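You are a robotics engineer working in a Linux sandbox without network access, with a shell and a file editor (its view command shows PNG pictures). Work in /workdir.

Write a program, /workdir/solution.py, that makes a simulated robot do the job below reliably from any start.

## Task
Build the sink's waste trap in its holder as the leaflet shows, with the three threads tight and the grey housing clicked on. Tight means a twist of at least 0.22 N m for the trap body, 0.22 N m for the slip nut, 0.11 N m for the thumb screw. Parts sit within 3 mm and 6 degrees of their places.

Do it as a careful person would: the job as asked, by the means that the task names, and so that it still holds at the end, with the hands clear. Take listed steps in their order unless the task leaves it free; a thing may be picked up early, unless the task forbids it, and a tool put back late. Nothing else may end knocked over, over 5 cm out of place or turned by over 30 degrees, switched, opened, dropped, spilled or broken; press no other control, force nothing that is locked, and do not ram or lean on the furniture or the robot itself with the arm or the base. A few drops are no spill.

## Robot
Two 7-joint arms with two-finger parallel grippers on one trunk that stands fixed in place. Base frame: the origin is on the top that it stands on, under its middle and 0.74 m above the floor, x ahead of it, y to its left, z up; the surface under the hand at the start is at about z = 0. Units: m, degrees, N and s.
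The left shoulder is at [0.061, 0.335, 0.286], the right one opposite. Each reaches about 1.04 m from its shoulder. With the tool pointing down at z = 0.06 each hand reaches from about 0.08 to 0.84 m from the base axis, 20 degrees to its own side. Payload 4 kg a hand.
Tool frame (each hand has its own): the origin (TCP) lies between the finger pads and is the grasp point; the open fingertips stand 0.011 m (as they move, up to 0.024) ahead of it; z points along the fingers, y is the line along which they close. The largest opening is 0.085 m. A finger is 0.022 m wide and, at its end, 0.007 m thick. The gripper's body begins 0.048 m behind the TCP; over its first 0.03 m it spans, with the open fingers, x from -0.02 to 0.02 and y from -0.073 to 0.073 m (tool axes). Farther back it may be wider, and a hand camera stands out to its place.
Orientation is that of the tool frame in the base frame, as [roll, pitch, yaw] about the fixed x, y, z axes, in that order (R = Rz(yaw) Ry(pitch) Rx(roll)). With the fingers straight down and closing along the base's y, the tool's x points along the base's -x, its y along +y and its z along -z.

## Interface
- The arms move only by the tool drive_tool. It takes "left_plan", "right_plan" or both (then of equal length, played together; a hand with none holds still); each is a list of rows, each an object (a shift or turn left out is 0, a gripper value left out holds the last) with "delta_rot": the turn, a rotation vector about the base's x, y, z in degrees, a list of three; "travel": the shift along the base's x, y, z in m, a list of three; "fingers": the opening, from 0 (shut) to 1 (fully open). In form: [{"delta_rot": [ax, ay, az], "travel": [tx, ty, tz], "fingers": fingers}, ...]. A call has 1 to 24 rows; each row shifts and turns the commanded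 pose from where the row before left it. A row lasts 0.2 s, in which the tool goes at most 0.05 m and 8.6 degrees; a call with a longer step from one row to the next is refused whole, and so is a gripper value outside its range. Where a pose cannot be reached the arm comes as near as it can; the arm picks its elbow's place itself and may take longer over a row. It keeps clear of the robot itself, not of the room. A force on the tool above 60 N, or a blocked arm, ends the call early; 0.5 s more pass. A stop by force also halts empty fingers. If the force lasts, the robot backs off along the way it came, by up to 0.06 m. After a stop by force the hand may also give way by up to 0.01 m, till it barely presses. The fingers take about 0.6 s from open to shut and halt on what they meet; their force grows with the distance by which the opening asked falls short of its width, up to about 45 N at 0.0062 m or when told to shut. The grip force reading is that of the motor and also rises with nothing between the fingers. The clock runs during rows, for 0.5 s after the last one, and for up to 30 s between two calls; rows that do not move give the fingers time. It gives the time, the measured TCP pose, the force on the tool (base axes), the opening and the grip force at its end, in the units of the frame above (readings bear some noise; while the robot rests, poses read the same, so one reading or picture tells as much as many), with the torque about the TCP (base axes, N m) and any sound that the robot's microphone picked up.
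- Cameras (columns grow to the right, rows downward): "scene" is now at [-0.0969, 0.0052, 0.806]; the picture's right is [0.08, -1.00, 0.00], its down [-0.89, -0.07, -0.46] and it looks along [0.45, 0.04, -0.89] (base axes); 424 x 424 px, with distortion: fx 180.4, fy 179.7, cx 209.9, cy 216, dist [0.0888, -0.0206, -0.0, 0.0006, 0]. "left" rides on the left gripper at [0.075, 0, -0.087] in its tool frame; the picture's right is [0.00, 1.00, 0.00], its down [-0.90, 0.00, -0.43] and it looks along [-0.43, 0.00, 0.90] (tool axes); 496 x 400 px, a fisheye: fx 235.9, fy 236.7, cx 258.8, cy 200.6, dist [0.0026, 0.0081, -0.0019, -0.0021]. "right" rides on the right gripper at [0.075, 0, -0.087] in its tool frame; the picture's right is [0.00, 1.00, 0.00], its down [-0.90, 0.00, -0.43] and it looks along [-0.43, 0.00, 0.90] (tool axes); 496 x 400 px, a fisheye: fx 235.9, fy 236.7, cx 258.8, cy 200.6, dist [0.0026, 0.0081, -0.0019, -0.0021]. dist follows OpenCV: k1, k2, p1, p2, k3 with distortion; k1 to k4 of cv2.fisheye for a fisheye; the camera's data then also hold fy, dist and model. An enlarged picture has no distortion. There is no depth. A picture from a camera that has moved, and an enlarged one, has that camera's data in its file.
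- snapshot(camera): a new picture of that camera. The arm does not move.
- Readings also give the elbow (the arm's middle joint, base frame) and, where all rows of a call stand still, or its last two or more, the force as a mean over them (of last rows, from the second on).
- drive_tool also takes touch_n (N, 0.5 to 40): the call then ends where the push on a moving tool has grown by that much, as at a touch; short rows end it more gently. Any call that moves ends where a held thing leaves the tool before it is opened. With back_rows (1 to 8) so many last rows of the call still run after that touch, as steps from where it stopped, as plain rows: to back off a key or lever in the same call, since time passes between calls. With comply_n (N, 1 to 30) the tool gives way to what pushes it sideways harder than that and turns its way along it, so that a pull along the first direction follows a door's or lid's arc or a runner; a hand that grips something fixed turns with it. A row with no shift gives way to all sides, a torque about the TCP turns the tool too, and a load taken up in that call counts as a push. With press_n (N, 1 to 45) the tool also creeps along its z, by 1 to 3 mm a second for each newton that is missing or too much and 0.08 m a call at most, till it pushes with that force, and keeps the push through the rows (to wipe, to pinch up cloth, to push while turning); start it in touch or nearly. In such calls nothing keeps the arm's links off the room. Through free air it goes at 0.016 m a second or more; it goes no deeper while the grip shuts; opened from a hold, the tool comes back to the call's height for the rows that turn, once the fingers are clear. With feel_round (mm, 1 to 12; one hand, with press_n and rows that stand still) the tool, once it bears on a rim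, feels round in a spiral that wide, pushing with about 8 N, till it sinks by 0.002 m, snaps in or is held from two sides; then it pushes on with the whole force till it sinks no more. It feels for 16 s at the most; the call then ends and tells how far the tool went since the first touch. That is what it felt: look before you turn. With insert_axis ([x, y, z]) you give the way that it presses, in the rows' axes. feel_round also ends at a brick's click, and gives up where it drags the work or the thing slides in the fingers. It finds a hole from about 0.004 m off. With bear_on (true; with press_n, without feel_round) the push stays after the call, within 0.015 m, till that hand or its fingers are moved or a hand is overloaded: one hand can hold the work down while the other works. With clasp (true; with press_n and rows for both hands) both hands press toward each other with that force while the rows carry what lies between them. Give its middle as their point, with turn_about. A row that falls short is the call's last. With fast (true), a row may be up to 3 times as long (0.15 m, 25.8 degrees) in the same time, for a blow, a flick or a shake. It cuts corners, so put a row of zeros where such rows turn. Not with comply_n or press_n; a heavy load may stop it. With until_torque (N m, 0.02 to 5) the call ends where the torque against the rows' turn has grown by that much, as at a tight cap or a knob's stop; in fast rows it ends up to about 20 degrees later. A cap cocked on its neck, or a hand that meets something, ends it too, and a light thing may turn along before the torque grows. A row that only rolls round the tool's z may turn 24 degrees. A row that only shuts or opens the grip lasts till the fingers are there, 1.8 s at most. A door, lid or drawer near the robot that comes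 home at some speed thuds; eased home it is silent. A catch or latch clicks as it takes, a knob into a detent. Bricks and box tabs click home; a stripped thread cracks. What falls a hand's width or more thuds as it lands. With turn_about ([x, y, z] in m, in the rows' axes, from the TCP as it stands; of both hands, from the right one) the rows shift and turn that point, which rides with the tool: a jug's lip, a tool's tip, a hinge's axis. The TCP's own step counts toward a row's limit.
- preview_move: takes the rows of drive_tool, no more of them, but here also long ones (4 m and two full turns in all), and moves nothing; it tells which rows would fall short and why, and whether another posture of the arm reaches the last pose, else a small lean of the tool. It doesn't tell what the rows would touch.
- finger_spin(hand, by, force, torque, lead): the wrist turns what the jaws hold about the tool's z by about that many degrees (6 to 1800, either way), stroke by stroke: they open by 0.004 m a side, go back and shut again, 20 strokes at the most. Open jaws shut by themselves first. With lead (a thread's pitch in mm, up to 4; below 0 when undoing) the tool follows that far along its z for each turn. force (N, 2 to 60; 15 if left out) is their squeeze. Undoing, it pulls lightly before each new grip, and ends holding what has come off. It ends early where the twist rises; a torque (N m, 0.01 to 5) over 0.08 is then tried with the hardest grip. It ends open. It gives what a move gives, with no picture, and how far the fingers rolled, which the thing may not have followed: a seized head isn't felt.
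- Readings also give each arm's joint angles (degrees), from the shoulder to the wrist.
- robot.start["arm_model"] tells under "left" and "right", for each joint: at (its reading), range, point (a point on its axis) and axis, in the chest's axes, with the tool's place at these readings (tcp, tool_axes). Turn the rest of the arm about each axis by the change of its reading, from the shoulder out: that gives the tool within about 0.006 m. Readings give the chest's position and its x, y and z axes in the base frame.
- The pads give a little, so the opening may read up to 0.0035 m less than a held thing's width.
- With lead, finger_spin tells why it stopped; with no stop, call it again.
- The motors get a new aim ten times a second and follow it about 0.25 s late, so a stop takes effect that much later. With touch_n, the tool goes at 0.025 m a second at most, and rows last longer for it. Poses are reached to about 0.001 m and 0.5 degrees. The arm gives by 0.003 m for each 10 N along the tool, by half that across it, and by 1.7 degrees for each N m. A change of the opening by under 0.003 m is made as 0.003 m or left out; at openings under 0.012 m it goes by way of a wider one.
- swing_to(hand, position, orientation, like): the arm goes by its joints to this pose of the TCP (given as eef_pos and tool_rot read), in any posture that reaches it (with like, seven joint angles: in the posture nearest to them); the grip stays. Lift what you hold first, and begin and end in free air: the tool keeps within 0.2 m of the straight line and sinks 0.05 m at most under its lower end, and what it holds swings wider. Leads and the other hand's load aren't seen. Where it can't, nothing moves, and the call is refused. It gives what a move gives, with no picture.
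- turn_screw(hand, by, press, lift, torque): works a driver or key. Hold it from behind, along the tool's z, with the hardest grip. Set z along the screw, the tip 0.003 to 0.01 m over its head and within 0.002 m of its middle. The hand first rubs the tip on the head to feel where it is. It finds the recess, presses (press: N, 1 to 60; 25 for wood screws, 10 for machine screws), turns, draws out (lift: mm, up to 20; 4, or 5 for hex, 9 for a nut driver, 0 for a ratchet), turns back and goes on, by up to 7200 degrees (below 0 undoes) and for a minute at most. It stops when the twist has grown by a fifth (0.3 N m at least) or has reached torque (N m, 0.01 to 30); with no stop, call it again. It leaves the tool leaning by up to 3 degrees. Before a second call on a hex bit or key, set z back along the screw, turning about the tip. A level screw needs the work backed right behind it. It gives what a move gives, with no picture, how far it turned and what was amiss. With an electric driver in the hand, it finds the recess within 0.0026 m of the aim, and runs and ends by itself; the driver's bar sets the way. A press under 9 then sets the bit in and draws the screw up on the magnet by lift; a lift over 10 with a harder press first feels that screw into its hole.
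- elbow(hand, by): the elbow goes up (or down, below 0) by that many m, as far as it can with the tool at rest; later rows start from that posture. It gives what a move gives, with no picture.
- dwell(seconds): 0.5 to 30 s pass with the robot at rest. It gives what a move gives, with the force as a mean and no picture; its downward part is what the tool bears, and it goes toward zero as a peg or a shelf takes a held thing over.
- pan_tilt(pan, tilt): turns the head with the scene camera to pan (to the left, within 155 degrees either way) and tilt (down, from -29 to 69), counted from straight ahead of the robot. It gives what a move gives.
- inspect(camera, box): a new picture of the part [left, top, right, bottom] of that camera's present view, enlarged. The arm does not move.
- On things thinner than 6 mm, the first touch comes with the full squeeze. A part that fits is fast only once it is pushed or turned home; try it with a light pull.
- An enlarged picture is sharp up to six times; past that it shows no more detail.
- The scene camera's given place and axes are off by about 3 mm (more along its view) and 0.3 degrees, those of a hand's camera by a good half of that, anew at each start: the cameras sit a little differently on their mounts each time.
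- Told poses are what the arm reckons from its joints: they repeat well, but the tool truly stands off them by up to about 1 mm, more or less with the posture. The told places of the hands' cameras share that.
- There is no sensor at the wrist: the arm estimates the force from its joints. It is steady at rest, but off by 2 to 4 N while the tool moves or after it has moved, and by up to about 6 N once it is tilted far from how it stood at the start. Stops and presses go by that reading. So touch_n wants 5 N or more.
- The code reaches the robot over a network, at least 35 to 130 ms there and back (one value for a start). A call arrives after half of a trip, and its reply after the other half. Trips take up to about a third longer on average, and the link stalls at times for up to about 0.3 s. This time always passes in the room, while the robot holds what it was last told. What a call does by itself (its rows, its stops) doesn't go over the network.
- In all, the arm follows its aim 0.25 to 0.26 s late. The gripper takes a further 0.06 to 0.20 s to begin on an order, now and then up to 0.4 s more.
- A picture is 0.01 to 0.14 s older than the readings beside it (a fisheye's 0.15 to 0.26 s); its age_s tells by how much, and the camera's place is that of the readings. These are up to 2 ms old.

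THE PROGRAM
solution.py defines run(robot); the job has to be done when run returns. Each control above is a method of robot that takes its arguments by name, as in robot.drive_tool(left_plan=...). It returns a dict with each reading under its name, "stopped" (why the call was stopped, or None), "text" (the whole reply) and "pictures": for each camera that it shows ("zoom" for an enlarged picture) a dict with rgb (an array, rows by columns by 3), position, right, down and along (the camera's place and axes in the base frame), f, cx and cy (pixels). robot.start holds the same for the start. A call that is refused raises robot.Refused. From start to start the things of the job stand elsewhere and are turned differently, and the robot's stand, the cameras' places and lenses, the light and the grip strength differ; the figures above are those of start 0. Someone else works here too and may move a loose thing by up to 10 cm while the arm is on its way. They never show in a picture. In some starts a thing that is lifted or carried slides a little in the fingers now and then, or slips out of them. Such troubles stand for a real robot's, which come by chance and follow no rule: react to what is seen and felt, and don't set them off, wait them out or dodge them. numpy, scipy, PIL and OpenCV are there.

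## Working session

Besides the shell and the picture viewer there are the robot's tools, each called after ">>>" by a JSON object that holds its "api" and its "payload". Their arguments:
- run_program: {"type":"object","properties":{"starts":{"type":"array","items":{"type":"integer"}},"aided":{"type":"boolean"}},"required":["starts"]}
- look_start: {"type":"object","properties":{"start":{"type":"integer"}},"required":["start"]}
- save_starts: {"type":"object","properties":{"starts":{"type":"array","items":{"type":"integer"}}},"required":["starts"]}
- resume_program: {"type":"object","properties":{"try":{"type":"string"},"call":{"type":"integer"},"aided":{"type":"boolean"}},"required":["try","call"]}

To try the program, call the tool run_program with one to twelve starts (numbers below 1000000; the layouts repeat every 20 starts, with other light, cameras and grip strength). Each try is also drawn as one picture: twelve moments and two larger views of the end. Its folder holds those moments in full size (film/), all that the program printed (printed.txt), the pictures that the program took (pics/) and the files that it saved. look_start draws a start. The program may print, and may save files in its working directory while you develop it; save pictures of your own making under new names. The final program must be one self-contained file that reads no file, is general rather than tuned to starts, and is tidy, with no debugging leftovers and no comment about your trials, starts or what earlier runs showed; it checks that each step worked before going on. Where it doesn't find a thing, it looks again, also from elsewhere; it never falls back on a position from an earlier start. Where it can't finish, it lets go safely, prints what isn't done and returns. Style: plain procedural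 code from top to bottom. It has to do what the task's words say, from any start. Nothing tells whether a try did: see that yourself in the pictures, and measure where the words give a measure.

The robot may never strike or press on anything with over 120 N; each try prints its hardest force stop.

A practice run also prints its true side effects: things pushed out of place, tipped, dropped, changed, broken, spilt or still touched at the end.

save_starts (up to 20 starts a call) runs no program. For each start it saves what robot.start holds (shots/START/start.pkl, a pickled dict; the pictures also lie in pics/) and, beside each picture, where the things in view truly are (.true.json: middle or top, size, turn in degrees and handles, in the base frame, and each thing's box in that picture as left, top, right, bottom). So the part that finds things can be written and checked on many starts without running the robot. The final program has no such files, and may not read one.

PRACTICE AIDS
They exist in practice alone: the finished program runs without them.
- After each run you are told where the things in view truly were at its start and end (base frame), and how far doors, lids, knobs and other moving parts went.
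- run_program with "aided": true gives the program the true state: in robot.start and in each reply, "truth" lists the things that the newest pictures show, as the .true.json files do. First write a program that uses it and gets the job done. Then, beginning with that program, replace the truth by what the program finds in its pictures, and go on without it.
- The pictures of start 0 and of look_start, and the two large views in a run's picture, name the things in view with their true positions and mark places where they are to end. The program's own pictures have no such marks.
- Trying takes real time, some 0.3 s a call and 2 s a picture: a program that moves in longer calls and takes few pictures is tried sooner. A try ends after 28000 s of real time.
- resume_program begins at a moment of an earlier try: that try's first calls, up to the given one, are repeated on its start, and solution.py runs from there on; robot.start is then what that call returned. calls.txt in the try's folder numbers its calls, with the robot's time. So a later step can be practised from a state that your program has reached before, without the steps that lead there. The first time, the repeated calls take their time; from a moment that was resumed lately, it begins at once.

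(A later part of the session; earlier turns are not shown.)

```bash
cd /workdir/dev; cat p3.py p4.py
```

```text
# ---------------------------------------------------------------- the parts

def polygon_edges(corners):
    corners = np.array(corners, float) * MM
    return list(zip(corners, np.roll(corners, -1, 0)))


OUTLET = frame([0, 0, 0.0375], turn(Y, 90))
SOLIDS = {
    'holder': [solid([(22, 12), (30, 12), (30, 23), (22, 23)], faint=(0, 1, 3)),
               solid([(22, 10), (60, 10), (60, 11), (22, 11)], faint=(0, 1, 2, 3))],
    'block': [solid([(3.5, 20.5), (25, 20.5), (25, 21.5), (3.5, 22)], faint=(0, 1, 2))],
    'cup': [solid([(0, 0), (18, 0), (18, 11.5), (23.5, 11.5), (27, 17), (28.3, 24), (28.4, 45.1), (24.5, 45.3),
                   (24.8, 60.5), (23.7, 62), (22.1, 62), (21.4, 61.1), (21.4, 16.7), (0, 16.7)],
                  faint=(1, 2, 3, 4, 5, 12))],
    'seal': [solid([(25.8, 0), (27.7, 0), (28.55, 1.1), (28.5, 2.8), (27.7, 3.9), (25.8, 3.9), (24.9, 2.8),
                    (25, 0.8)], faint=(0, 1, 4, 5))],
    'tube': [solid([(12.9, 0), (15.9, 0), (15.95, 59.2), (15.2, 60), (13.7, 60), (12.9, 59.2)])],
    'body': [solid([(25.4, 0), (28.2, 0.6), (28.4, 55), (20, 62), (20.2, 81.9), (16.4, 82), (16.4, 58), (25, 52)],
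                   faint=(6, 7)),
             solid([(12.5, 27), (15.5, 27), (15.5, 61), (12.5, 61)], faint=(0, 1), pose=OUTLET)],
    'pipe': [solid([(12.9, 0), (16.05, 0.8), (16.05, 78), (16.05, 95), (15.2, 96), (13.7, 96), (12.9, 95.2)])],
    'washer': [solid([(16.45, 0.7), (20.05, 1), (19.95, 5.2), (19.2, 6.1), (17.2, 6.1), (16.3, 5.2)],
                     faint=(3, 4))],
    'nut': [solid([(20.6, 0.3), (25.1, 1.2), (24.9, 21.7), (23.15, 24.2), (17.2, 24.2), (16.35, 23.2),
                   (16.4, 20.3), (20.4, 20.3)], faint=(7,))],
    'housing': [solid([(16.6, 0), (19.75, 0.3), (19.8, 20.4), (28.9, 34.5), (28.9, 42.4), (23, 42.5), (22.9, 45),
                       (22.1, 46), (20.6, 46), (19.8, 45.1), (19.8, 34), (12.7, 21)], faint=(2, 10, 11)),
                solid([(3.3, 22), (6.95, 22), (6.95, 35.5), (6.2, 36.5), (4.1, 36.5), (3.3, 35.5)],
                      faint=(0, 1))],
    'gasket': [solid([(23.45, 0.6), (29.05, 0.9), (28.95, 3.7), (28.2, 4.6), (24.15, 4.6), (23.3, 3.7)],
                     faint=(3, 4))],
    'strainer': [solid([(3.5, 0), (16.2, 0), (19.1, 3), (19.1, 9), (29.35, 9), (29.4, 11.3), (28.65, 12.1),
                        (19.2, 12.1), (15, 3), (3.5, 3)], faint=(0, 3))],
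    'screw': [solid([(0, 0), (2, 0), (3, 1.3), (2.9, 16), (6.5, 16.5), (6.4, 26), (10, 27.8), (10.1, 40.1),
                     (9.15, 41), (0, 41)])],
}
STRAIGHT_EDGES = {
    'holder': polygon_edges([about_z(30 + 60 * k) @ [21.4, 0, 23] for k in range(6)]),
    'block': polygon_edges([(-18, -18, 22), (18, -18, 22), (18, 18, 22), (-18, 18, 22)]),
    'block from aside': polygon_edges([about_z(90 * k) @ [17.72, 17.72, 22] for k in range(4)])
    + [MM * np.array([(x, y, 1), (x, y, 21)]) for x in (-17.85, 17.85) for y in (-17.85, 17.85)],
}
SOLIDS.update({'block from aside': SOLIDS['block'], 'outlet': SOLIDS['body'][1:]})
# Edges that tell the ends of a lying tube apart: its two upper lugs, or the rim of the pipe's grey band.
LUG = ((16, 22), (20.7, 37), (24, 37), (24, 40.3), (16, 40.3))
END_MARKS = {
    'tube': [edge for yaw in (135, -135) for side in (-1.5, 1.5)
             for edge in polygon_edges([about_z(yaw) @ [r, side, z] for r, z in LUG])],
    'pipe': polygon_edges([about_z(yaw) @ [16.05, 0, 78] for yaw in range(130, 231, 10)])[:-1],
}
FOOTPRINTS = {
    'holder': MM * np.array([(0, 0, 30, 23), (0, 0, 43, 12), (0, 56, 15, 8), (0, -56, 15, 8)]
                            + [(x, y, 17, 12) for x in (-29, 29) for y in (-29, 29)]),
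    'block': MM * np.array([(x, y, 11, 22) for x in (-9, 9) for y in (-9, 9)]),
}

ORDER = ('cup', 'seal', 'tube', 'body', 'pipe', 'washer', 'nut', 'housing', 'gasket', 'strainer', 'screw')
RINGS = ('seal', 'washer', 'gasket')

RAIL = 0.009
SLANTS = {'tube': (87,), 'housing': (75,), 'screw': (90, 75), 'strainer': ()}
YAWS = {'holder': range(-20, 40, 10), 'block': range(-30, 60, 15), 'body': range(0, 360, 20)}

# Tones against the table's (brightness, redness, yellowness), and how far they may stray.
SHADES = {'white': ((0.35, -0.14, -0.22), (0.3, 0.07, 0.1)), 'grey': ((-0.3, -0.18, -0.3), (0.3, 0.08, 0.12)),
          'steel': ((0.2, -0.16, -0.28), (0.5, 0.08, 0.12)), 'black': ((-1.0, -0.06, -0.18), (0.35, 0.1, 0.15)),
          'red': ((-0.45, 0.65, -0.12), (0.35, 0.22, 0.15)), 'blue': ((-0.35, -0.5, -0.76), (0.35, 0.16, 0.22)),
          'brown': ((-0.25, 0.12, 0.03), (0.3, 0.05, 0.08))}
COLOURS = {'holder': 'grey', 'block': 'brown', 'cup': 'white', 'seal': 'black', 'tube': 'grey', 'body': 'white',
           'pipe': 'white', 'washer': 'red', 'nut': 'white', 'housing': 'grey', 'gasket': 'blue',
           'strainer': 'steel', 'screw': 'steel'}
LEAST_SHARE = {'seal': 0.07, 'washer': 0.07, 'gasket': 0.07, 'body': 0.35, 'screw': 0.12, 'pipe': 0.08, 'cup': 0.1}
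USUAL_MATCH = {'holder': 0.48, 'block': 0.38, 'cup': 0.5, 'seal': 0.6, 'tube': 0.4, 'body': 0.55, 'pipe': 0.46,
               'washer': 0.5, 'nut': 0.6, 'housing': 0.42, 'gasket': 0.6, 'strainer': 0.6, 'screw': 0.3}

# Where the fingers take a part, in mm: its diameter there, the height of the fingertips in a grip
# from above, the height of a leaning grip, and the shoulder that such a grip must clear.
GRIPS = {'cup': (56.5, 20, 34, 0), 'tube': (32, 43.5, 53, 42.5), 'body': (40.3, 63.5, 72, 62.5),
         'pipe': (32, 58, 70, 0), 'nut': (50, 4, 13, 0), 'housing': (57.8, 24, 39, 0),
         'strainer': (58.8, 2.5, 10.5, 0), 'screw': (20.2, 26, 35, 0)}


def radius_of(name):
    return SOLIDS[name][0]['corners'][:, 0].max()


def height_of(name):
    return SOLIDS[name][0]['corners'][:, 1].max()


def middle_of(name, pose):
    return apply(pose, height_of(name) / 2 * Z)


def rim_points(name, pose):
    rims = [apply(body['pose'], ring_points(r, z, 24)[0]) for body in SOLIDS[name] for r, z in body['corners']]
    return apply(pose, np.vstack(rims))


def outer_sides(body):
    """The rising sides of a solid's profile, as (radius, bottom, top)."""
    ends = zip(body['corners'], np.roll(body['corners'], -1, 0))
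    return [(max(r0, r1), z0, z1) for (r0, z0), (r1, z1) in ends if z1 - z0 > 0.9 * MM]


def solid_balls(body, pose):
    balls = []
    for radius, bottom, top in outer_sides(body):
        size = min(radius, 5 * MM)
        inset = min(size, (top - bottom) / 2)
        for z in np.linspace(bottom + inset, top - inset, int((top - bottom) / 0.013) + 1):
            rim = ring_points(radius - size, z, int(radius / (2.2 * MM)) + 1)[0]
            balls.append(np.c_[apply(pose @ body['pose'], rim), np.full(len(rim), size)])
    return np.vstack(balls)


def part_balls(name, pose):
    """A part as balls (x, y, z, radius) under its skin."""
    return np.vstack([solid_balls(body, pose) for body in SOLIDS[name]])


def part_posts(name, pose):
    """A part as upright cylinders (x, y, radius, bottom, top)."""
    if name in FOOTPRINTS:
        return np.array([(*apply(pose, [x, y, 0])[:2], radius, 0, top) for x, y, radius, top in FOOTPRINTS[name]])
    posts = []
    for body in SOLIDS[name]:
        place = pose @ body['pose']
        if abs(place[2, 2]) > 0.98:
            for radius, bottom, top in outer_sides(body):
                ends = apply(place, [bottom * Z, top * Z])
                posts.append((*ends.mean(0)[:2], radius, *np.sort(ends[:, 2])))
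        else:
            posts += [(x, y, radius, z - radius, z + radius) for x, y, z, radius in solid_balls(body, pose)]
    return np.array(posts)


# ---------------------------------------------------------------- planning

PARKED = np.array([-75.0, 10, 0, 95, 0, 75, 0])
ROOMY = 0.025
APPROACH = 0.075
SCREW_IN_BLOCK = 0.006


def obstacles(*without):
    parts = [part_posts(name, pose) for name, pose in job['poses'].items() if name not in without]
    return np.vstack([fixed_posts(), job['clutter'], job['rail'], *parts])


def parked_balls(hand):
    return np.vstack([arm_balls(hand, PARKED), placed(forward(hand, PARKED)[2], gripper_balls(0.085)[:3])])


def posture(hand, poses, balls, posts, near=None):
    """The room along these neighbouring tool poses and the joints at the first, in the best posture."""
    best = -1.0, None
    idle = body_balls(other(hand)) if job['steadying'] == other(hand) else parked_balls(other(hand))
    for swivel in (0, 25, -25, 50, -50):
        chain = [solve_arm(hand, poses[0], swivel, near)]
        for pose in poses[1:]:
            chain.append(None if chain[-1] is None else solve_arm(hand, pose, swivel, chain[-1]))
        if chain[-1] is None or np.abs(np.diff(chain, axis=0)).max(initial=0) > 50:
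            continue
        room = min(ROOMY, *[arm_gap(hand, joints, balls, posts, idle) for joints in chain])
        spare = min((JOINT_LIMITS - np.abs(chain)).min(), 15)
        score = room * (1 - abs(swivel) / 150) * (0.5 + spare / 30) if room > 0 else room
        if score > best[0]:
            best = score, chain[0]
        if score > ROOMY * 0.8:
            break
    return best


def room_at(hand, joints, balls, posts, idle):
    ends = placed(forward(hand, joints)[2], balls)
    return min(arm_gap(hand, joints, balls, posts, idle), (ends[:, 2] - ends[:, 3]).min())


def way_room(start, end, room_of, grace=0.02):
    """The least room on a swing from one posture to another; near its ends, less is needed by grace."""
    span, room = np.abs(end - start).max(), ROOMY
    for share in np.linspace(0, 1, int(span / (4 if grace else 1.5)) + 3):
        room = min(room, room_of(start + share * (end - start)) + max(0, grace - 0.002 * span * min(share, 1 - share)))
        if room < 0:
            break
    return room


def raised(hand, joints, balls, posts):
    """Postures above this one, with the tool as it is or else pointing down."""
    tool = forward(hand, joints)[2]
    level = aligning(tool[:3, 2], -Z) @ tool[:3, :3]
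    out = unit((tool[:3, 3] - shoulder(hand)) * [1, 1, 0])
    for height in (0.14, 0.22, 0.32, 0.42):
        place = tool[:3, 3] + max(height - tool[2, 3], 0.03) * Z
        for pose in (frame(place, tool[:3, :3]), frame(place, level), frame(place + 0.08 * out, level)):
            room, higher = posture(hand, [pose], balls, posts, joints)
            if room > 0 and np.abs(higher - joints).max() < 70:
                yield higher
                break


def held_high(goal):
    return np.array([0.0, 5, 0, 75, 0, 85, goal[6]])


def detours(goal):
    """No posture on the way at first, then one with the hand held high, then others like it."""
    yield []
    yield [held_high(goal)]
    for _ in range(16):
        yield [np.clip(held_high(goal) + job['chance'].uniform(-1, 1, 7) * [70, 15, 0, 25, 60, 25, 90], -160, 160)]


def winding_way(hand, start, goal, room_of):
    """A way out of tight places, found by growing random branches from both of its ends until they meet."""
    def spare(joints):
        x, _, z = forward(hand, joints)[2][:3, 3]
        wanted = least + 0.25 * MM * min(norm(joints - start), norm(joints - goal))
        return min(room_of(joints) - min(wanted, 0.02), x + 0.25, 0.55 - z)

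    def clear(a, b):
        return spare(b) > 0 and way_room(a, b, spare, 0) > 0

    def nearest(branches, joints):
        return min(branches, key=lambda branch: norm(branch[-1] - joints))

    least = min(6 * MM, 0.7 * room_of(start), 0.7 * room_of(goal))
    corners, trees = np.array([start, goal, held_high(goal)]), ([[start]], [[goal]])
    low, high = np.clip([corners.min(0) - 35, corners.max(0) + 35], 3 - JOINT_LIMITS, JOINT_LIMITS - 3)
    for count in range(3000 if least > 2.5 * MM else 0):
        aim = job['chance'].uniform(low, high)
        branch = nearest(trees[count % 2], aim)
        branch = [*branch, branch[-1] + unit(aim - branch[-1]) * job['chance'].uniform(8, 60)]
        if clear(*branch[-2:]):
            trees[count % 2].append(branch)
            met = nearest(trees[1 - count % 2], branch[-1])
            if clear(met[-1], branch[-1]):
                return shortened(met + branch[::-1] if count % 2 else branch + met[::-1], clear)
    raise Setback('there is no clear way for the arm')


def shortened(way, clear):
    """The stops after the first that cannot be left out of a way."""
    if len(way) < 2:
        return []
    stop = next((k for k in range(len(way) - 1, 1, -1) if clear(way[0], way[k])), 1)
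    return [way[stop], *shortened(way[stop:], clear)]


def whim():
    """A small random bonus for a choice, which grows with each setback so that another one gets its turn."""
    return job['setbacks'] * 2 * MM * job['chance'].random()


def find_way(hand, goal, balls, posts):
    """Postures that lead to the goal with room to spare, over as low a way as will do."""
    def room_of(joints):
        return room_at(hand, joints, balls, posts, idle)

    start, idle = joints_of(hand), body_balls(other(hand))[::2]
    firsts, lasts = [[end, *raised(hand, end, balls, posts)] for end in (start, goal)]
    rooms, best = {}, (-1.0, None)
    for count, middle in enumerate(detours(goal)):
        if count > 1 and best[0] > 0.008:
            break
        for i, k in sorted(np.ndindex(len(firsts), len(lasts)), key=lambda pair: (max(pair), sum(pair))):
            way = [start, *[firsts[i]] * (i > 0), *middle, *[lasts[k]] * (k > 0), goal]
            room = ROOMY
            for a, b in zip(way, way[1:]):
                key = a.tobytes(), b.tobytes()
                if key not in rooms:
                    rooms[key] = way_room(a, b, room_of)
                room = min(room, rooms[key])
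                if room <= best[0]:
                    break
            if room >= 0.02:
                return way[1:]
            best = max(best, (room, way[1:]), key=first)
    return best[1] if best[0] > 3 * MM else winding_way(hand, start, goal, room_of)


def swing_along(hand, goal, pose=None):
    """Swings in pieces that are short enough for the tool to follow the way that was checked."""
    start = joints_of(hand)
    places = np.array([forward(hand, joints)[2][:3, 3] for joints in np.linspace(start, goal, 9)])
    bulge = np.linalg.norm(places - np.linspace(places[0], places[-1], 9), axis=1).max()
    if bulge < 0.12 and places[:, 2].min() > places[[0, -1], 2].min() - 0.025 and swing(hand, goal, pose):
        return
    if np.abs(goal - start).max() > 12:
        swing_along(hand, (start + goal) / 2)
        swing_along(hand, goal, pose)
    elif move(hand, forward(hand, goal)[2] if pose is None else pose):
        raise Setback('the arm was stopped on its way')


def tool_balls(hand):
    """The gripper and what it holds, in the tool's frame."""
    grip = job['load'].get(hand)
    return np.vstack([gripper_balls(width_of(hand))] + ([part_balls(grip['name'], grip['held'])] if grip else []))


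def travel(hand, joints, pose=None):
    if joints is not PARKED and not job['steadying']:
        park(other(hand))
    way = find_way(hand, joints, tool_balls(hand), obstacles())
    for stop in way[:-1]:
        swing_along(hand, stop)
    swing_along(hand, joints, pose)
    if joints is not PARKED:
        drive(hand, [{}] * 3)


def park(hand):
    if norm(tool_of(hand)[:3, 3] - forward(hand, PARKED)[2][:3, 3]) > 0.02:
        travel(hand, PARKED)


def attitude_of(pose):
    """Whether a part stands (0), lies (90) or is upside down (180)."""
    return 90 * round(angle_between(pose[:3, 2], Z) / 90)


def opening_for(width):
    return width + (11 * MM if width < 0.01 else 18 * MM)


def pinch(point, width, axes, beyond=8 * MM):
    """The tool's pose with its fingertips that far beyond a point, but clear of the table."""
    tool = frame(point + (beyond - tip_reach(width)) * axes[:, 2], axes)
    lowest = apply(tool, tip_reach(width) * Z)[2] - 11 * MM * abs(axes[2, 0])
    return shifted(tool, max(0, 2 * MM - lowest) * Z)


def wall_point(name, pose, axes):
    """The underside of a ring's wall on the side of the tool's y."""
    out = unit(axes[:, 1] - (axes[:, 1] @ pose[:3, 2]) * pose[:3, 2])
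    return pose[:3, 3] + SOLIDS[name][0]['corners'][:, 0].mean() * out


def high_side(name, pose):
    """The greatest height of a part's lower rim."""
    return pose[2, 3] + radius_of(name) * norm(pose[:2, 2])


def ring_grips(name, pose, pitch):
    """The pinches on a ring's wall, each as deep as what lies under it allows; on the trap, only at its high side."""
    wall, posts = np.ptp(SOLIDS[name][0]['corners'][:, 0]), obstacles(name)
    for axes in (downward(yaw, pitch) for yaw in range(0, 360, 15)):
        point = wall_point(name, pose, axes)
        under = (np.hypot(*(posts[:, :2] - point[:2]).T) < posts[:, 2] + 8 * MM) & (posts[:, 4] < point[2] + 3 * MM)
        depth = np.clip(point[2] - posts[under, 4].max(initial=0), 0, 3.5 * MM) + 0.7 * MM
        tips = point + (8 * MM * abs(axes[2, 0]) - depth) * Z
        if not in_trap(name) or point[2] > high_side(name, pose) - 1.5 * MM:
            yield frame(tips - tip_reach(wall) * axes[:, 2], axes), wall


def edge_grips(name, pose, pitch):
    """The pinches from above on a ring that stands on its edge."""
    axis = pose[:3, 2]
    top = middle_of(name, pose) + (radius_of(name) - 2 * MM) * unit(Z - axis[2] * axis)
    for side in (90, -90):
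        yield pinch(top, height_of(name), downward(heading(axis) + side, pitch), 6 * MM), height_of(name)


def boss_grips(name, pose, pitch):
    """The grips on the boss of a strainer that is upside down, with the fingertips' corners just over its flange."""
    width = 2 * SOLIDS[name][0]['corners'][2, 0]
    for axes in (downward(yaw, pitch) for yaw in range(0, 360, 15)):
        tips = apply(pose, 7.8 * MM * Z) + 11 * MM * np.sign(axes[2, 0].round(2)) * axes[:, 0]
        yield frame(tips - tip_reach(width) * axes[:, 2], axes), width


def grips_on(name, pose, pitch):
    """The grips on a part with the tool leaning by pitch, as (tool pose, width)."""
    if name in RINGS:
        yield from (edge_grips if attitude_of(pose) == 90 else ring_grips)(name, pose, pitch)
        return
    if name == 'strainer' and attitude_of(pose) == 180:
        yield from boss_grips(name, pose, pitch)
        return
    width, deep, height, ledge = np.array(GRIPS[name]) * MM
    axis, lying = pose[:3, 2], attitude_of(pose) == 90
    for yaw in heading(axis) + np.array([0, 180]) if lying else range(0, 360, 15):
        axes = downward(yaw, pitch)
        along = axis @ axes
        if abs(along[1]) > 0.1:
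            continue
        if along[2] < -0.99:
            yield pinch(apply(pose, deep * Z), width, axes, 0), width
        elif along[2] < 0.25 or not lying:
            clear = ledge + 11 * MM * abs(along[0]) + 8 * MM * max(0, -along[2])
            yield pinch(apply(pose, max(height, clear) * Z), width, axes), width
        if lying and abs(pitch) <= 25 and name == 'body':
            yield pinch(apply(pose @ OUTLET, 0.049 * Z), 0.031, downward(yaw + 90, pitch)), 0.031
            if along[2] > -0.05:
                yield pinch(apply(pose, 0.006 * Z), 0.057, axes), 0.057
        elif lying and abs(pitch) <= 25 and height_of(name) < 0.065:
            yield pinch(middle_of(name, pose), height_of(name), downward(yaw + 90, pitch)), height_of(name)


def backed(tool, by=APPROACH):
    """The pose from which the hand comes in: back along the fingers, and mostly up."""
    return shifted(tool, by * unit(Z - tool[:3, 2]))


def well_backed(name, pose, tool):
    """Whether a ring is pinched where the rail or the table backs it, so that it cannot be squeezed out downward."""
    point = wall_point(name, pose, tool[:3, :3])
    return point[2] < 2 * MM or bool((np.linalg.norm(job['rail'][:, :2] - point[:2], axis=1) < 9 * MM).any())


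def grip_options(name, pose, pitches, around_it, hands=HANDS, wanted=lambda held: True):
    """The grips that can be reached, the best first; pitches are listed from the most welcome on."""
    options = []
    for rank, pitch in enumerate(pitches):
        for tool, width in [*grips_on(name, pose, pitch), *(grips_on(name, pose, -pitch) if pitch else ())]:
            posts, bonus = around_it, -0.005 * rank
            if name in RINGS:
                posts = posts[posts[:, 4] > wall_point(name, pose, tool[:3, :3])[2] + 3 * MM]
                bonus += 0.008 * well_backed(name, pose, tool)
            balls, held = gripper_balls(opening_for(width)), inverse(tool) @ pose
            way_in = [backed(tool), backed(tool, APPROACH / 2), tool]
            lifted = np.vstack([part_balls(name, way @ held) for way in way_in[:2]])
            gap = min(gap_to_posts(placed(tool, balls), posts), gap_to_posts(lifted, fixed_posts()))
            for hand in hands if wanted(held) and gap >= 0 else ():
                room, joints = posture(hand, way_in, balls, posts, joints_of(hand))
                stretch = norm((pose[:3, 3] - shoulder(hand))[:2])
                if room > 1.5 * MM:
                    merit = min(room, 0.018) + 0.1 * room + bonus + whim()
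                    merit -= 0.01 * abs(stretch - 0.35) + 1e-5 * abs(joints[6] - 90)
                    options.append({'name': name, 'hand': hand, 'held': held, 'width': width, 'joints': joints,
                                    'room': room, 'merit': merit})
        if any(option['room'] > 0.015 for option in options):
            break
    return sorted(options, key=lambda option: -option['merit'])


def lean_of(held):
    """The angle between a held part's axis and the way back along the tool."""
    return angle_between(held[:3, 2], -Z)


def direct_grips(name, pose, posts, hands=HANDS):
    """The grips with which a part can go into the trap."""
    return [] if attitude_of(pose) else grip_options(name, pose, (0, 15), posts, hands)


def righting_grips(name, pose, posts):
    """The grips with which a part can be stood upright, or laid on its side if it is upside down."""
    if attitude_of(pose) == 180:
        return grip_options(name, pose, (45, 55), posts)
    pitches = (45, 35, 25, 55) if attitude_of(pose) else (0, 15, 30, 45, 60)
    return grip_options(name, pose, pitches, posts, wanted=lambda held: lean_of(held) < 70)


def shifting_grips(name, pose, posts):
    """The grips with which a part can only be laid down elsewhere."""
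    pitches = {0: (), 90: (0, 12, 25), 180: (0, 15)}[attitude_of(pose)]
    return grip_options(name, pose, pitches, posts)


def site_posts():
    """The room that the finished trap needs, with the circle that its outlet sweeps."""
    x, y, _ = job['poses']['holder'][:3, 3]
    return np.array([(x, y, 0.03, 0, 0.225), (x, y, 0.066, 0.082, 0.122)])


def free_spots(near, posts):
    """Places in front of the robot where a part could be put down, the best first."""
    spots = np.array([(x, y, 0.0) for x in np.arange(0.17, 0.5, 0.02) for y in np.arange(-0.35, 0.56, 0.02)])
    posts = posts[posts[:, 0] < 0.62]
    room = (np.hypot(spots[:, :1] - posts[:, 0], spots[:, 1:2] - posts[:, 1]) - posts[:, 2]).min(1)
    merit = np.minimum(room, 0.09) - 0.05 * np.linalg.norm(spots - near, axis=1) + [3 * whim() for _ in spots]
    chosen = []
    for k in np.argsort(-merit):
        if room[k] > 0.04 and all(norm(spots[k] - spot) > 0.07 for spot in chosen):
            chosen.append(spots[k])
    return chosen[:8]


def put_down_option(grip, targets, posts, rise=0.04, enough=0.8 * ROOMY):
    """The roomiest of these poses for a part that is held this way, as (room, pose, joints above it)."""
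    hand, opened = grip['hand'], gripper_balls(opening_for(grip['width']))
    balls = np.vstack([opened, part_balls(grip['name'], grip['held'])])
    best = -1.0, None, None
    for target in targets:
        tool = target @ inverse(grip['held'])
        if tool[2, 2] > -0.3 or gap_to_posts(placed(tool, balls), posts) <= best[0]:
            continue
        room, joints = posture(hand, [shifted(tool, rise * Z), tool], balls, posts, joints_of(hand))
        room = min(room, posture(hand, [tool, backed(tool)], opened, posts)[0])
        if room > best[0]:
            best = room, target, joints
        if room > enough:
            break
    return best


def on_table(name, axes, spot):
    """The pose in which a part that is turned this way touches the table at a spot."""
    pose = frame(spot - height_of(name) / 2 * axes[:, 2], axes)
    return shifted(pose, -rim_points(name, pose)[:, 2].min() * Z)


def best_attitude(grip):
    """How far from upright a part that is held this way is best set down."""
    name, lean = grip['name'], lean_of(grip['held'])
    if name in RINGS and abs(grip['held'][1, 2]) > 0.6:
        # A ring that is held by its faces is set down aslant, so that it tips over.
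        return 50
    if 115 < lean < 155:
        # The nut would topple right over if it were set down aslant.
        return 90 if name == 'nut' else 75
    return 0 if lean < 74 else 90 if lean < 155 else 180


def plan_put_down(grip, near, attitude=None):
    """Where a held part can be put: upright if the grip allows, the screw in its block, or else as it goes."""
    name, back = grip['name'], unit(-grip['held'][2, :3] * [1, 1, 0])
    attitude = attitude or best_attitude(grip)
    turned = [about_z(yaw) @ turn(np.cross(back, Z), attitude) for yaw in range(0, 360, 30)]
    if name == 'screw' and attitude == 0:
        block = job['poses'].get('block')
        targets = [] if block is None else [frame(block[:3, 3] + SCREW_IN_BLOCK * Z, axes) for axes in turned]
        return put_down_option(grip, targets, obstacles(name, 'block'), 0.05)
    posts = np.vstack([obstacles(name), site_posts()])
    targets = (on_table(name, axes, spot) for spot in free_spots(near, posts) for axes in turned)
    if attitude == 90:
        targets = (target for target in targets if easy_to_right(name, target, posts))
    return put_down_option(grip, targets, posts)


def easy_to_right(name, pose, posts):
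    grips = [grip for grip in righting_grips(name, pose, posts) if grip['room'] > 0.012]
    return any(plan_put_down(grip, pose[:3, 3])[0] > 0.01 for grip in from_both_sides(grips, 1))


def from_both_sides(grips, count):
    """The best grips with the camera toward the part's top, and the best with it toward its foot."""
    sides = [[grip for grip in grips if (grip['held'][0, 2] > 0) == side][:count] for side in (True, False)]
    return sorted(sum(sides, []), key=lambda grip: -grip['merit'])


def plan_regrip(name, posts):
    """The grip by which a part is best brought nearer to standing free; None if there is none."""
    pose, best = job['poses'][name], (2 * MM, None)
    for grips in (righting_grips, shifting_grips):
        for grip in from_both_sides(grips(name, pose, posts), 4):
            if grip['room'] > best[0] + 3 * MM * bool(best[1]):
                room = min(grip['room'], plan_put_down(grip, pose[:3, 3])[0])
                best = max(best, (room, dict(grip, room=room)), key=first)
        if best[0] > 6 * MM:
            break
    return best[1]


def ease_of(name, posts):
    """The room that the best way of taking a part has among these obstacles."""
    grips = direct_grips(name, job['poses'][name], posts)[:1] or [plan_regrip(name, posts)]
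    return grips[0]['room'] if grips[0] else 0.0


def shut_in(name):
    """Whether the growing trap would hit a loose part or keep the hands from it."""
    pose, earlier = job['poses'][name], ORDER[:ORDER.index(name) + 1]
    if name in RINGS or norm((pose[:3, 3] - job['poses']['holder'][:3, 3])[:2]) > 0.22:
        return False
    if gap_to_posts(part_balls(name, pose), site_posts()) < 6 * MM:
        return True
    later = ease_of(name, np.vstack([obstacles(*earlier), site_posts()]))
    return later < 6 * MM and ease_of(name, obstacles(name)) > later + MM
```

```bash
cd /workdir/dev; cat p5.py
```

```text
# ---------------------------------------------------------------- finding things

CELL = 1.25 * MM
TALLEST = 0.15
LOOKOUTS = ((0.14, 0.55), (0.2, 0.02), (0.36, 0.28), (0.38, -0.12), (0.2, -0.3), (0.06, 0.17), (0.06, -0.17),
            (0.45, 0.55), (0.45, -0.45), (0.12, -0.58), (0.58, 0.1))


def top_view(views, low, high, cell=CELL):
    """Pictures from one place, redrawn as a camera there would see the table if it looked straight down."""
    eye = views[-1]['pose'][:3, 3]
    xs, ys = np.arange(high[0], low[0], -cell), np.arange(high[1], low[1], -cell)
    table = np.dstack([*np.meshgrid(xs, ys, indexing='ij'), np.zeros((len(xs), len(ys)))])
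    total, weight = np.zeros(table.shape, np.float32), np.zeros(table.shape[:2], np.float32)
    for view in views:
        pixels = project(view, table).astype(np.float32)
        inset = np.minimum(pixels, np.array(view['rgb'].shape[1::-1]) - 1 - pixels).min(2)
        share = np.clip(inset, 0, 20) * (view['f'][0] / 500) ** 4
        total += cv2.remap(view['rgb'], pixels, None, cv2.INTER_CUBIC) * share[..., None]
        weight += share
    return {'pose': frame(eye, np.c_[-Y, -X, -Z]), 'f': np.full(2, eye[2] / cell), 'model': None, 'dist': None,
            'middle': (high - eye[:2])[::-1] / cell, 'rgb': np.clip(total / (weight[..., None] + 1e-9), 0, 255),
            'shown': weight > 0, 'sharp': weight > 5, 'table': table, 'cell': cell, 'boxes': ()}


def tones(rgb):
    """Brightness, redness and yellowness, all as logarithms."""
    r, g, b = np.moveaxis(np.log(rgb + 6), -1, 0)
    return np.stack([(r + g + b) / 3, r - g, g - b], -1)


def against_table(view):
    """The view's tones less those of the bare table, which are fitted as a smooth surface."""
    tone = tones(cv2.GaussianBlur(view['rgb'], (0, 0), 0.8))
    coarse, shown = tone[::8, ::8], view['shown'][::8, ::8]
    x, y, _ = np.moveaxis(view['table'][::8, ::8], -1, 0)
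    wood = shown & (coarse[..., 1] > 0.03) & (coarse[..., 2] > 0.12) & (x > 0) & (x < 0.42)
    table = usual = np.median(coarse[wood], 0)
    x, y = x - x[wood].mean(), y - y[wood].mean()
    terms = np.dstack([x ** 0, x, y, x * x, x * y, y * y]).reshape(-1, 6)
    for _ in range(4):
        miss = (coarse - table) / (0.3, 0.05, 0.08)
        weighted = terms.T * (np.exp(-(miss ** 2).sum(2)) * shown).ravel()
        normal = weighted @ terms + np.diag([0, 1, 1, 3, 3, 3]) * 3
        factors = np.linalg.solve(normal, weighted @ (coarse - usual).reshape(-1, 3))
        table = usual + (terms @ factors).reshape(coarse.shape)
    return tone - cv2.resize(table.astype(np.float32), tone.shape[1::-1])


def disc(view, radius):
    return cv2.getStructuringElement(cv2.MORPH_ELLIPSE, (2 * round(radius / view['cell']) + 1,) * 2)


def shadow_of(view, balls):
    """The part of a top view that these balls cover."""
    cover = np.zeros(view['shown'].shape, np.uint8)
    balls = balls[view['pose'][2, 3] - balls[:, 2] > 2.5 * balls[:, 3]]
    for ball, pixel in zip(balls, project(view, balls[:, :3])):
        radius = ball[3] / MM * pixels_per_mm(view, ball[:3]) * 1.15
        cv2.circle(cover, pixel.round().astype(int).tolist(), int(radius) + 1, 1, -1)
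    return cover.astype(bool)


def post_balls(posts):
    rods = [rod((x, y, bottom), (x, y, top), radius) for x, y, radius, bottom, top in posts]
    return np.vstack([np.zeros((0, 4)), *rods])


def read_table(view):
    """Adds to a top view where it shows the robot, and where anything else than the bare table."""
    view['tones'] = against_table(view)
    bright, red, yellow = np.moveaxis(view['tones'], -1, 0)
    hue = np.hypot(red / 0.085, (yellow - 0.15 * np.minimum(bright, 0)) / 0.13)
    view['oddness'] = np.max([hue, bright / -0.7, bright / 0.45], 0) * view['shown']
    things = view['oddness'] > 1
    view['things'] = things.astype(np.float32)
    robot = [body_balls(hand) for hand in HANDS] + [post_balls(fixed_posts()[fixed_posts()[:, 4] < 0.35])]
    view['robot'] = shadow_of(view, np.vstack(robot))
    view['shore'] = cv2.distanceTransform((things | ~view['shown']).astype(np.uint8), cv2.DIST_L2, 3)
    return view


def likeness(view, shade):
    """For each pixel, how near its colour is to this shade."""
    if shade not in view:
        middle, spread = np.array(SHADES[shade], np.float32)
        near = np.exp(-0.5 * (((view['tones'] - middle) / spread) ** 2).sum(2))
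        view[shade] = cv2.dilate(near * view.get('shown', True), np.ones((2, 2)))
    return view[shade]


def skin_points(view, name, pose):
    """Points spread evenly over what the view shows of the part's main solid."""
    corners, eye = SOLIDS[name][0]['corners'], view['pose'][:3, 3]
    points, areas = [], []
    for a, b in zip(corners, np.roll(corners, -1, 0)):
        out = unit(np.array([b[1] - a[1], a[0] - b[0]]))
        for radius, height in line_points(a, b, 0.012)[0] + 0.3 * MM * out:
            ring = ring_points(radius, height, 16)[0]
            normals = (unit(ring * [1, 1, 0]) * out[0] + out[1] * Z) @ pose[:3, :3].T
            facing = (normals * unit(eye - apply(pose, ring))).sum(1) * (normals[:, 2] > -0.1)
            points.append(ring)
            areas.append(np.maximum(facing, 0) * (1.3 + normals[:, 2]) * radius * min(norm(b - a), 0.012))
    points, areas = np.vstack(points), np.concatenate(areas)
    areas = np.cumsum(areas * unhidden(apply(pose, points), eye, [(name, pose)], ()))
    return points[np.searchsorted(areas, (np.arange(32) + 0.5) / 32 * areas[-1])]


def attitudes(name):
    """The poses in which a part may rest over the origin: as it is laid out, or else any way."""
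    handled = name in job['handled']
    if name in RINGS:
        leans = (22, range(0, 360, 45)), (55, range(0, 360, 30)), (88, range(0, 180, 15))
        leaning = [on_table(name, turn(about_z(yaw)[:, 1], tilt), 0) for tilt, yaws in leans for yaw in yaws]
        return [frame(RAIL * Z)] + [frame(), *leaning] * handled
    standing = [frame(axes=about_z(yaw)) for yaw in YAWS.get(name, [0])]
    if name in FOOTPRINTS or not (handled or name in ('body', 'screw')):
        return standing
    lying = [on_table(name, about_y(slant) @ about_z(roll), 0) for roll in ((79, -79) if name == 'body' else (0,))
             for slant in SLANTS.get(name, (90,))[:1 + handled]]
    lying = [frame(axes=about_z(yaw)) @ pose for yaw in range(0, 360, 15) for pose in lying]
    inverted = [pose @ on_table(name, about_y(180), 0) for pose in standing if name not in END_MARKS]
    return lying + handled * (inverted + standing * (name != 'screw'))


def resting_freedoms(name, pose):
    if abs(pose[2, 2]) > (0.7 if name in RINGS else 0.9):
        return slides(X, Y) + (tilts(Z) if name in YAWS else [])
    return slides(X, Y) + (tilts(Z, pose[:3, 2]) if name == 'body' else tilts(Z))


def colour_match(view, name, pose, shifts):
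    pixels = project(view, apply(pose, skin_points(view, name, pose)) + shifts[:, None])
    colour = sample(likeness(view, COLOURS[name]), pixels).mean(1)
    if name == 'holder':
        pixels = project(view, apply(pose, ring_points(0.039, 0.012, 24)[0]) + shifts[:, None])
        colour *= np.minimum(3 * sample(likeness(view, 'brown'), pixels).mean(1), 1)
    return colour


def outline(view, name, pose):
    """The convex outline of the part in a view, in pixels."""
    return cv2.convexHull(project(view, rim_points(name, pose)).astype(np.float32))[:, 0]


def share_around(view, mask, name, pose, shifts):
    """How much of the picture just around the part lies in a mask."""
    corners, middle = outline(view, name, pose), middle_of(name, pose)
    ends = np.roll(corners, -1, 0)
    lengths = np.cumsum(np.linalg.norm(ends - corners, axis=1))
    marks = (np.arange(24) + 0.5) / 24 * lengths[-1]
    k = np.searchsorted(lengths, marks)
    along = unit(ends - corners)[k]
    halo = ends[k] - along * (lengths[k] - marks)[:, None]
    halo += np.c_[along[:, 1], -along[:, 0]] * 6 * pixels_per_mm(view, middle * [1, 1, 0])
    moves = project(view, middle + shifts) - project(view, middle)
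    return sample(mask, halo + moves[:, None]).mean(1)


def match(view, name, pose, shifts, blur):
    """How well colour, edges and surroundings fit the part at each of these shifts."""
    crowded = share_around(view, view['things'], name, pose, shifts)
    scores = np.sqrt(colour_match(view, name, pose, shifts)) * (1 - 0.7 * crowded)
    best = np.argsort(-scores)[:400]
    edges = np.zeros(len(shifts))
    edges[best] = edge_match(view, name, pose, shifts[best], blur, spacing=4 * MM)
    return scores * edges


def judged(view, name, pose):
    """A pose near this one that matches the top view best, as (score, name, pose)."""
    pose = refine([view], name, pose, resting_freedoms(name, pose), slack=3.0)[1]
    if name == 'holder':
        pose = frame(pose[:3, 3], about_z(wrap(heading(pose[:3, 0]), 60)))
    return match(view, name, pose, np.zeros((1, 3)), 1.0)[0] / USUAL_MATCH[name], name, pose


def covered(view, margin):
    """The part of a top view that the known things cover."""
    cover = np.zeros(view['shown'].shape, np.uint8)
    for name, pose in job['poses'].items():
        if name in FOOTPRINTS:
            cover |= shadow_of(view, post_balls(part_posts(name, pose)))
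        else:
            cv2.fillConvexPoly(cover, outline(view, name, pose).round().astype(np.int32), 1)
    return cv2.dilate(cover, disc(view, margin)).astype(bool)


def sightings(view, name, anywhere=False):
    """The places where the top view may show the part, as (score, name, pose); anywhere, also on other things."""
    size = 2 * round(radius_of(name) / view['cell']) + 1
    known = covered(view, 3 * MM) & (not anywhere)
    share = cv2.blur(likeness(view, COLOURS[name]) * ~known, (size, size))
    hidden = cv2.erode(view['robot'].astype(np.uint8), disc(view, 0.025)) | known | ~view['sharp']
    likely = (share > LEAST_SHARE.get(name, 0.17)) & (view['shore'] * view['cell'] < 0.04) & (hidden == 0)
    step = 2 if name == 'screw' else 3
    spots = view['table'][::step, ::step].reshape(-1, 3)
    pixels = project(view, spots + min(height_of(name) / 2, 0.028) * Z)
    spots = spots[(sample(likely.astype(np.float32), pixels) > 0.5) & in_picture(view, pixels) & (spots[:, 0] < 0.68)]
    taken = [(*place[:2], 0.015) for doubted, place in job['doubts'] if doubted == name]
    for x, y, radius in taken + list(job['bystanders'][:, :3]) * (name in job['last_seen']):
        spots = spots[np.hypot(spots[:, 0] - x, spots[:, 1] - y) > radius]
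    patches = np.unique((spots / 0.2).round(), axis=0, return_inverse=True)[1].ravel()
    rough = []
    for patch in np.unique(patches):
        middle = spots[patches == patch].mean(0)
        for attitude in attitudes(name):
            pose, shifts = shifted(attitude, middle), spots[patches == patch] - middle
            scores = match(view, name, pose, shifts, 1.7)
            rough += [(scores[k], shifted(pose, shifts[k])) for k in np.argsort(-scores)[:40:3]]
    chosen = []
    for _, pose in sorted(rough, key=first, reverse=True):
        if len(chosen) < 6 and all(norm((pose - p)[:3] * [0.02, 0.02, 0.02, 1]) > 0.012 for p in chosen):
            chosen.append(pose)
    return [judged(view, name, pose) for pose in chosen]


def identify(view):
    """Looks in a top view for everything whose place is not known; the surest finds come first."""
    for least, later in ((0.8, ['tube', 'screw']), (0.56, ['tube', 'screw']), (0.56, [])):
        found = [option for name in missing() if name not in later for option in sightings(view, name)]
        for score, name, pose in sorted(found, key=first, reverse=True):
            if score > least and name in missing() and thing_of_its_own(view, name, pose, score):
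                job['poses'][name] = pose
                job['unproven'].add(name)


def thing_of_its_own(view, name, pose, score):
    """Whether a find is more than a known thing seen again; a sure one may stand in front of another."""
    known = np.vstack([fixed_posts(), *[part_posts(*thing) for thing in job['poses'].items()]])
    in_front = score > 0.7 and gap_to_posts(part_balls(name, pose), known) > 0
    return share_under(view, covered(view, MM), name, pose) < (0.65 if in_front else 0.4)


def share_under(view, mask, name, pose):
    return sample(mask.astype(np.float32), project(view, apply(pose, skin_points(view, name, pose)))).mean()


def missing():
    return [name for name in USUAL_MATCH if name not in job['poses'] and name not in held_names()]


def rail_posts():
    """The thin rest of the rings, which lies along the line through them."""
    places = [job['poses'][name][:3, 3] for name in RINGS if name in job['poses'] and name not in job['handled']]
    if len(places) == 3:
        along = unit(places[2] - places[0])
        line = np.linspace(places[0] - 0.027 * along, places[2] + 0.027 * along, 22)
        job['rail'] = np.array([(x, y, 0.011, 0, RAIL) for x, y, _ in line])
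    return job['rail']


def printed_sheets(view):
    """Where a top view shows the leaflets on their stands, by their print, and all that lies behind them."""
    def box(depth, width):
        return np.ones((int(depth / view['cell']) | 1, int(width / view['cell']) | 1), np.uint8)

    ink = cv2.morphologyEx(view['tones'][..., 0], cv2.MORPH_BLACKHAT, box(0, 0.016)) > 0.12
    ink = cv2.morphologyEx((ink & ~view['known']).astype(np.uint8), cv2.MORPH_OPEN, box(4 * MM, 0))
    text = cv2.morphologyEx(ink * (view['table'][..., 0] > 0.38), cv2.MORPH_CLOSE, box(0.02, 0.15))
    sheets = cv2.dilate(cv2.morphologyEx(text, cv2.MORPH_OPEN, box(0.11, 0.24)), box(0.012, 0.03))
    return np.maximum.accumulate(sheets[::-1], 0)[::-1]


def strange_things(view):
    """Where a top view shows any thing; where one that is neither known nor a mere shadow; and how large that is."""
    view['known'] = view.get('known', view['robot']) | covered(view, 6 * MM) | shadow_of(view, post_balls(rail_posts()))
    view['sheets'] = printed_sheets(view)
    things = np.maximum(cv2.morphologyEx(view['things'], cv2.MORPH_OPEN, disc(view, 2.5 * MM)), view['sheets'])
    things = cv2.morphologyEx(things, cv2.MORPH_CLOSE, disc(view, 6 * MM)).astype(np.uint8)
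    _, holes, sizes, _ = cv2.connectedComponentsWithStats(1 - things)
    things |= (sizes[:, cv2.CC_STAT_AREA] * view['cell'] ** 2 < 0.004)[holes]
    patches = ndimage.label(cv2.morphologyEx(things * ~view['known'], cv2.MORPH_OPEN, disc(view, 5 * MM)))[0]
    plain = cv2.erode((view['oddness'] > 1.45).astype(np.uint8), disc(view, 2.5 * MM))
    sizes = np.sqrt(np.bincount(patches.ravel())[patches]) * view['cell']
    real = np.isin(patches, np.setdiff1d(patches[plain > 0], 0)) & (sizes > 0.014)
    return things, real.astype(np.uint8), sizes


def wall_posts(back):
    """The sill and the window behind the table."""
    return np.array([(back + depth, y, 0.1, 0, top) for depth, top in ((0.1, 0.18), (0.2, 1.0))
                     for y in np.arange(-0.9, 0.91, 0.06)])


def greatest_heights(view, things, feet):
    """How tall a thing on each of these spots can be, if it is to stay within what the view shows of things."""
    room = (cv2.dilate(things, disc(view, 4 * MM)) | ~view['shown']).astype(np.float32)
    heights = np.arange(0.006, 0.28, 0.006)
    filled = sample(room, project(view, feet[:, None] + heights[:, None] * Z)) > 0.5
    return 0.006 + 0.006 * np.cumprod(filled, axis=1).sum(1)


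def clutter_in(view):
    """Whatever else is on the table, as posts that are as tall as the picture allows.

    A large sheet is a leaflet on its stand, which slopes away from its near edge up to the wall.
    """
    things, strange, sizes = strange_things(view)
    large = cv2.morphologyEx(strange * (likeness(view, 'blue') < 0.1), cv2.MORPH_OPEN, disc(view, 0.05))
    leaflet = cv2.dilate(large | view['sheets'], disc(view, 0.025)) > 0
    x = view['table'][..., 0]
    near_edge = np.maximum.accumulate(np.where(strange | view['sheets'], -1, x)[::-1], 0)[::-1]
    tallest = np.where(leaflet, 0.008 + 1.75 * (x - near_edge), np.minimum(3 * sizes, TALLEST))
    inland = cv2.distanceTransform(strange, cv2.DIST_L2, 3) * view['cell']
    back = x[view['sheets'] > 0].min(initial=0.53) + 0.19
    posts = [wall_posts(back)]
    for step, zone in ((7, inland < 0.04), (28, inland > 0.03)):
        cells = (strange * zone * (x > 0) * (x < back + 0.02))[::step, ::step] > 0
        feet = view['table'][::step, ::step][cells]
        tops = np.minimum(greatest_heights(view, things, feet), tallest[::step, ::step][cells])
        size = np.full(len(feet), 0.75 * step * view['cell'])
        posts.append(np.c_[feet[:, :2], size, 0 * size, tops])
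    return np.vstack(posts)


def held_names():
    return [grip['name'] for grip in job['load'].values()]


def recheck(view):
    """Forgets the loose things that a top view shows to have left their places."""
    for name, pose in list(job['poses'].items()):
        if name != 'holder' and not in_trap(name):
            del job['poses'][name]
            hidden = share_under(view, covered(view, MM) | view['robot'] | ~view['sharp'], name, pose) > 0.3
            if hidden or judged(view, name, pose)[0] > 0.5:
                job['poses'][name] = pose
            else:
                job['last_seen'][name] = pose[:3, 3]


def survey():
    """Looks the whole table over with the head camera."""
    for hand in HANDS:
        park(hand)
    act('pan_tilt', pan=0, tilt=63)
    wide = snapshot('scene')
    job['head_axes'] = wide['told'][:3, :3]
    tiles = [enlarge('scene', [(x + a, y + b, 0) for a in (-0.21, 0.21) for b in (-0.2, 0.2)], wide)
             for x in (0.1, 0.48) for y in (-0.46, -0.1, 0.26, 0.6)]
    view = job['overview'] = read_table(top_view([wide, *tiles], np.array([-0.15, -0.85]), np.array([0.85, 0.9])))
    recheck(view)
    identify(view)
    job['clutter'] = clutter_in(view)
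    return view


def visit(hands, tools):
    """Takes an empty hand to the first of these tool poses that has room; gives that hand, or None."""
    for tool in tools:
        for hand in hands:
            room, joints = posture(hand, [tool], tool_balls(hand), obstacles(), joints_of(hand))
            if room > 0.01 and hand not in job['load']:
                travel(hand, joints, tool)
                return hand
    return None


def look_from_above(spot, heights, back=0.0):
    """Takes a hand's camera over a spot of the table, or that far back from it; gives that hand, or None."""
    tools = [frame([*spot[:2], height] - downward(yaw) @ (CAMERA_MOUNT - back * X), downward(yaw))
             for height in heights for yaw in (0, 45, -45, 90, -90, 135, -135, 180)]
    return visit(sorted(HANDS, key=lambda h: norm((shoulder(h) - spot)[:2])), tools)


def look_down(spot):
    """Looks at a piece of the table with a hand camera, for what the head cannot see; gives the view, if any."""
    spot = np.array([*spot[:2], 0])
    hand = look_from_above(spot, (0.42,))
    if not hand:
        return None
    views = [snapshot(hand), enlarge(hand, [spot + (a, b, 0) for a in (-0.2, 0.2) for b in (-0.2, 0.2)])]
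    view = read_table(top_view(views, spot[:2] - 0.33, spot[:2] + 0.33))
    view['sharp'] &= np.abs(view['table'] - spot).max(2) < 0.23
    identify(view)
    job['clutter'] = clutter_in(job['overview'])
    return view


def trim_clutter(spot):
    """Looks from above at the things around a spot, which may be smaller than they seemed from the head."""
    view = look_down(spot)
    near = np.abs(job['clutter'][:, :2] - spot[:2]).max(1) < 0.15
    if view and near.any():
        tops = greatest_heights(view, strange_things(view)[0], job['clutter'][near, :3] * [1, 1, 0])
        job['clutter'][near, 4] = np.minimum(job['clutter'][near, 4], tops)
```

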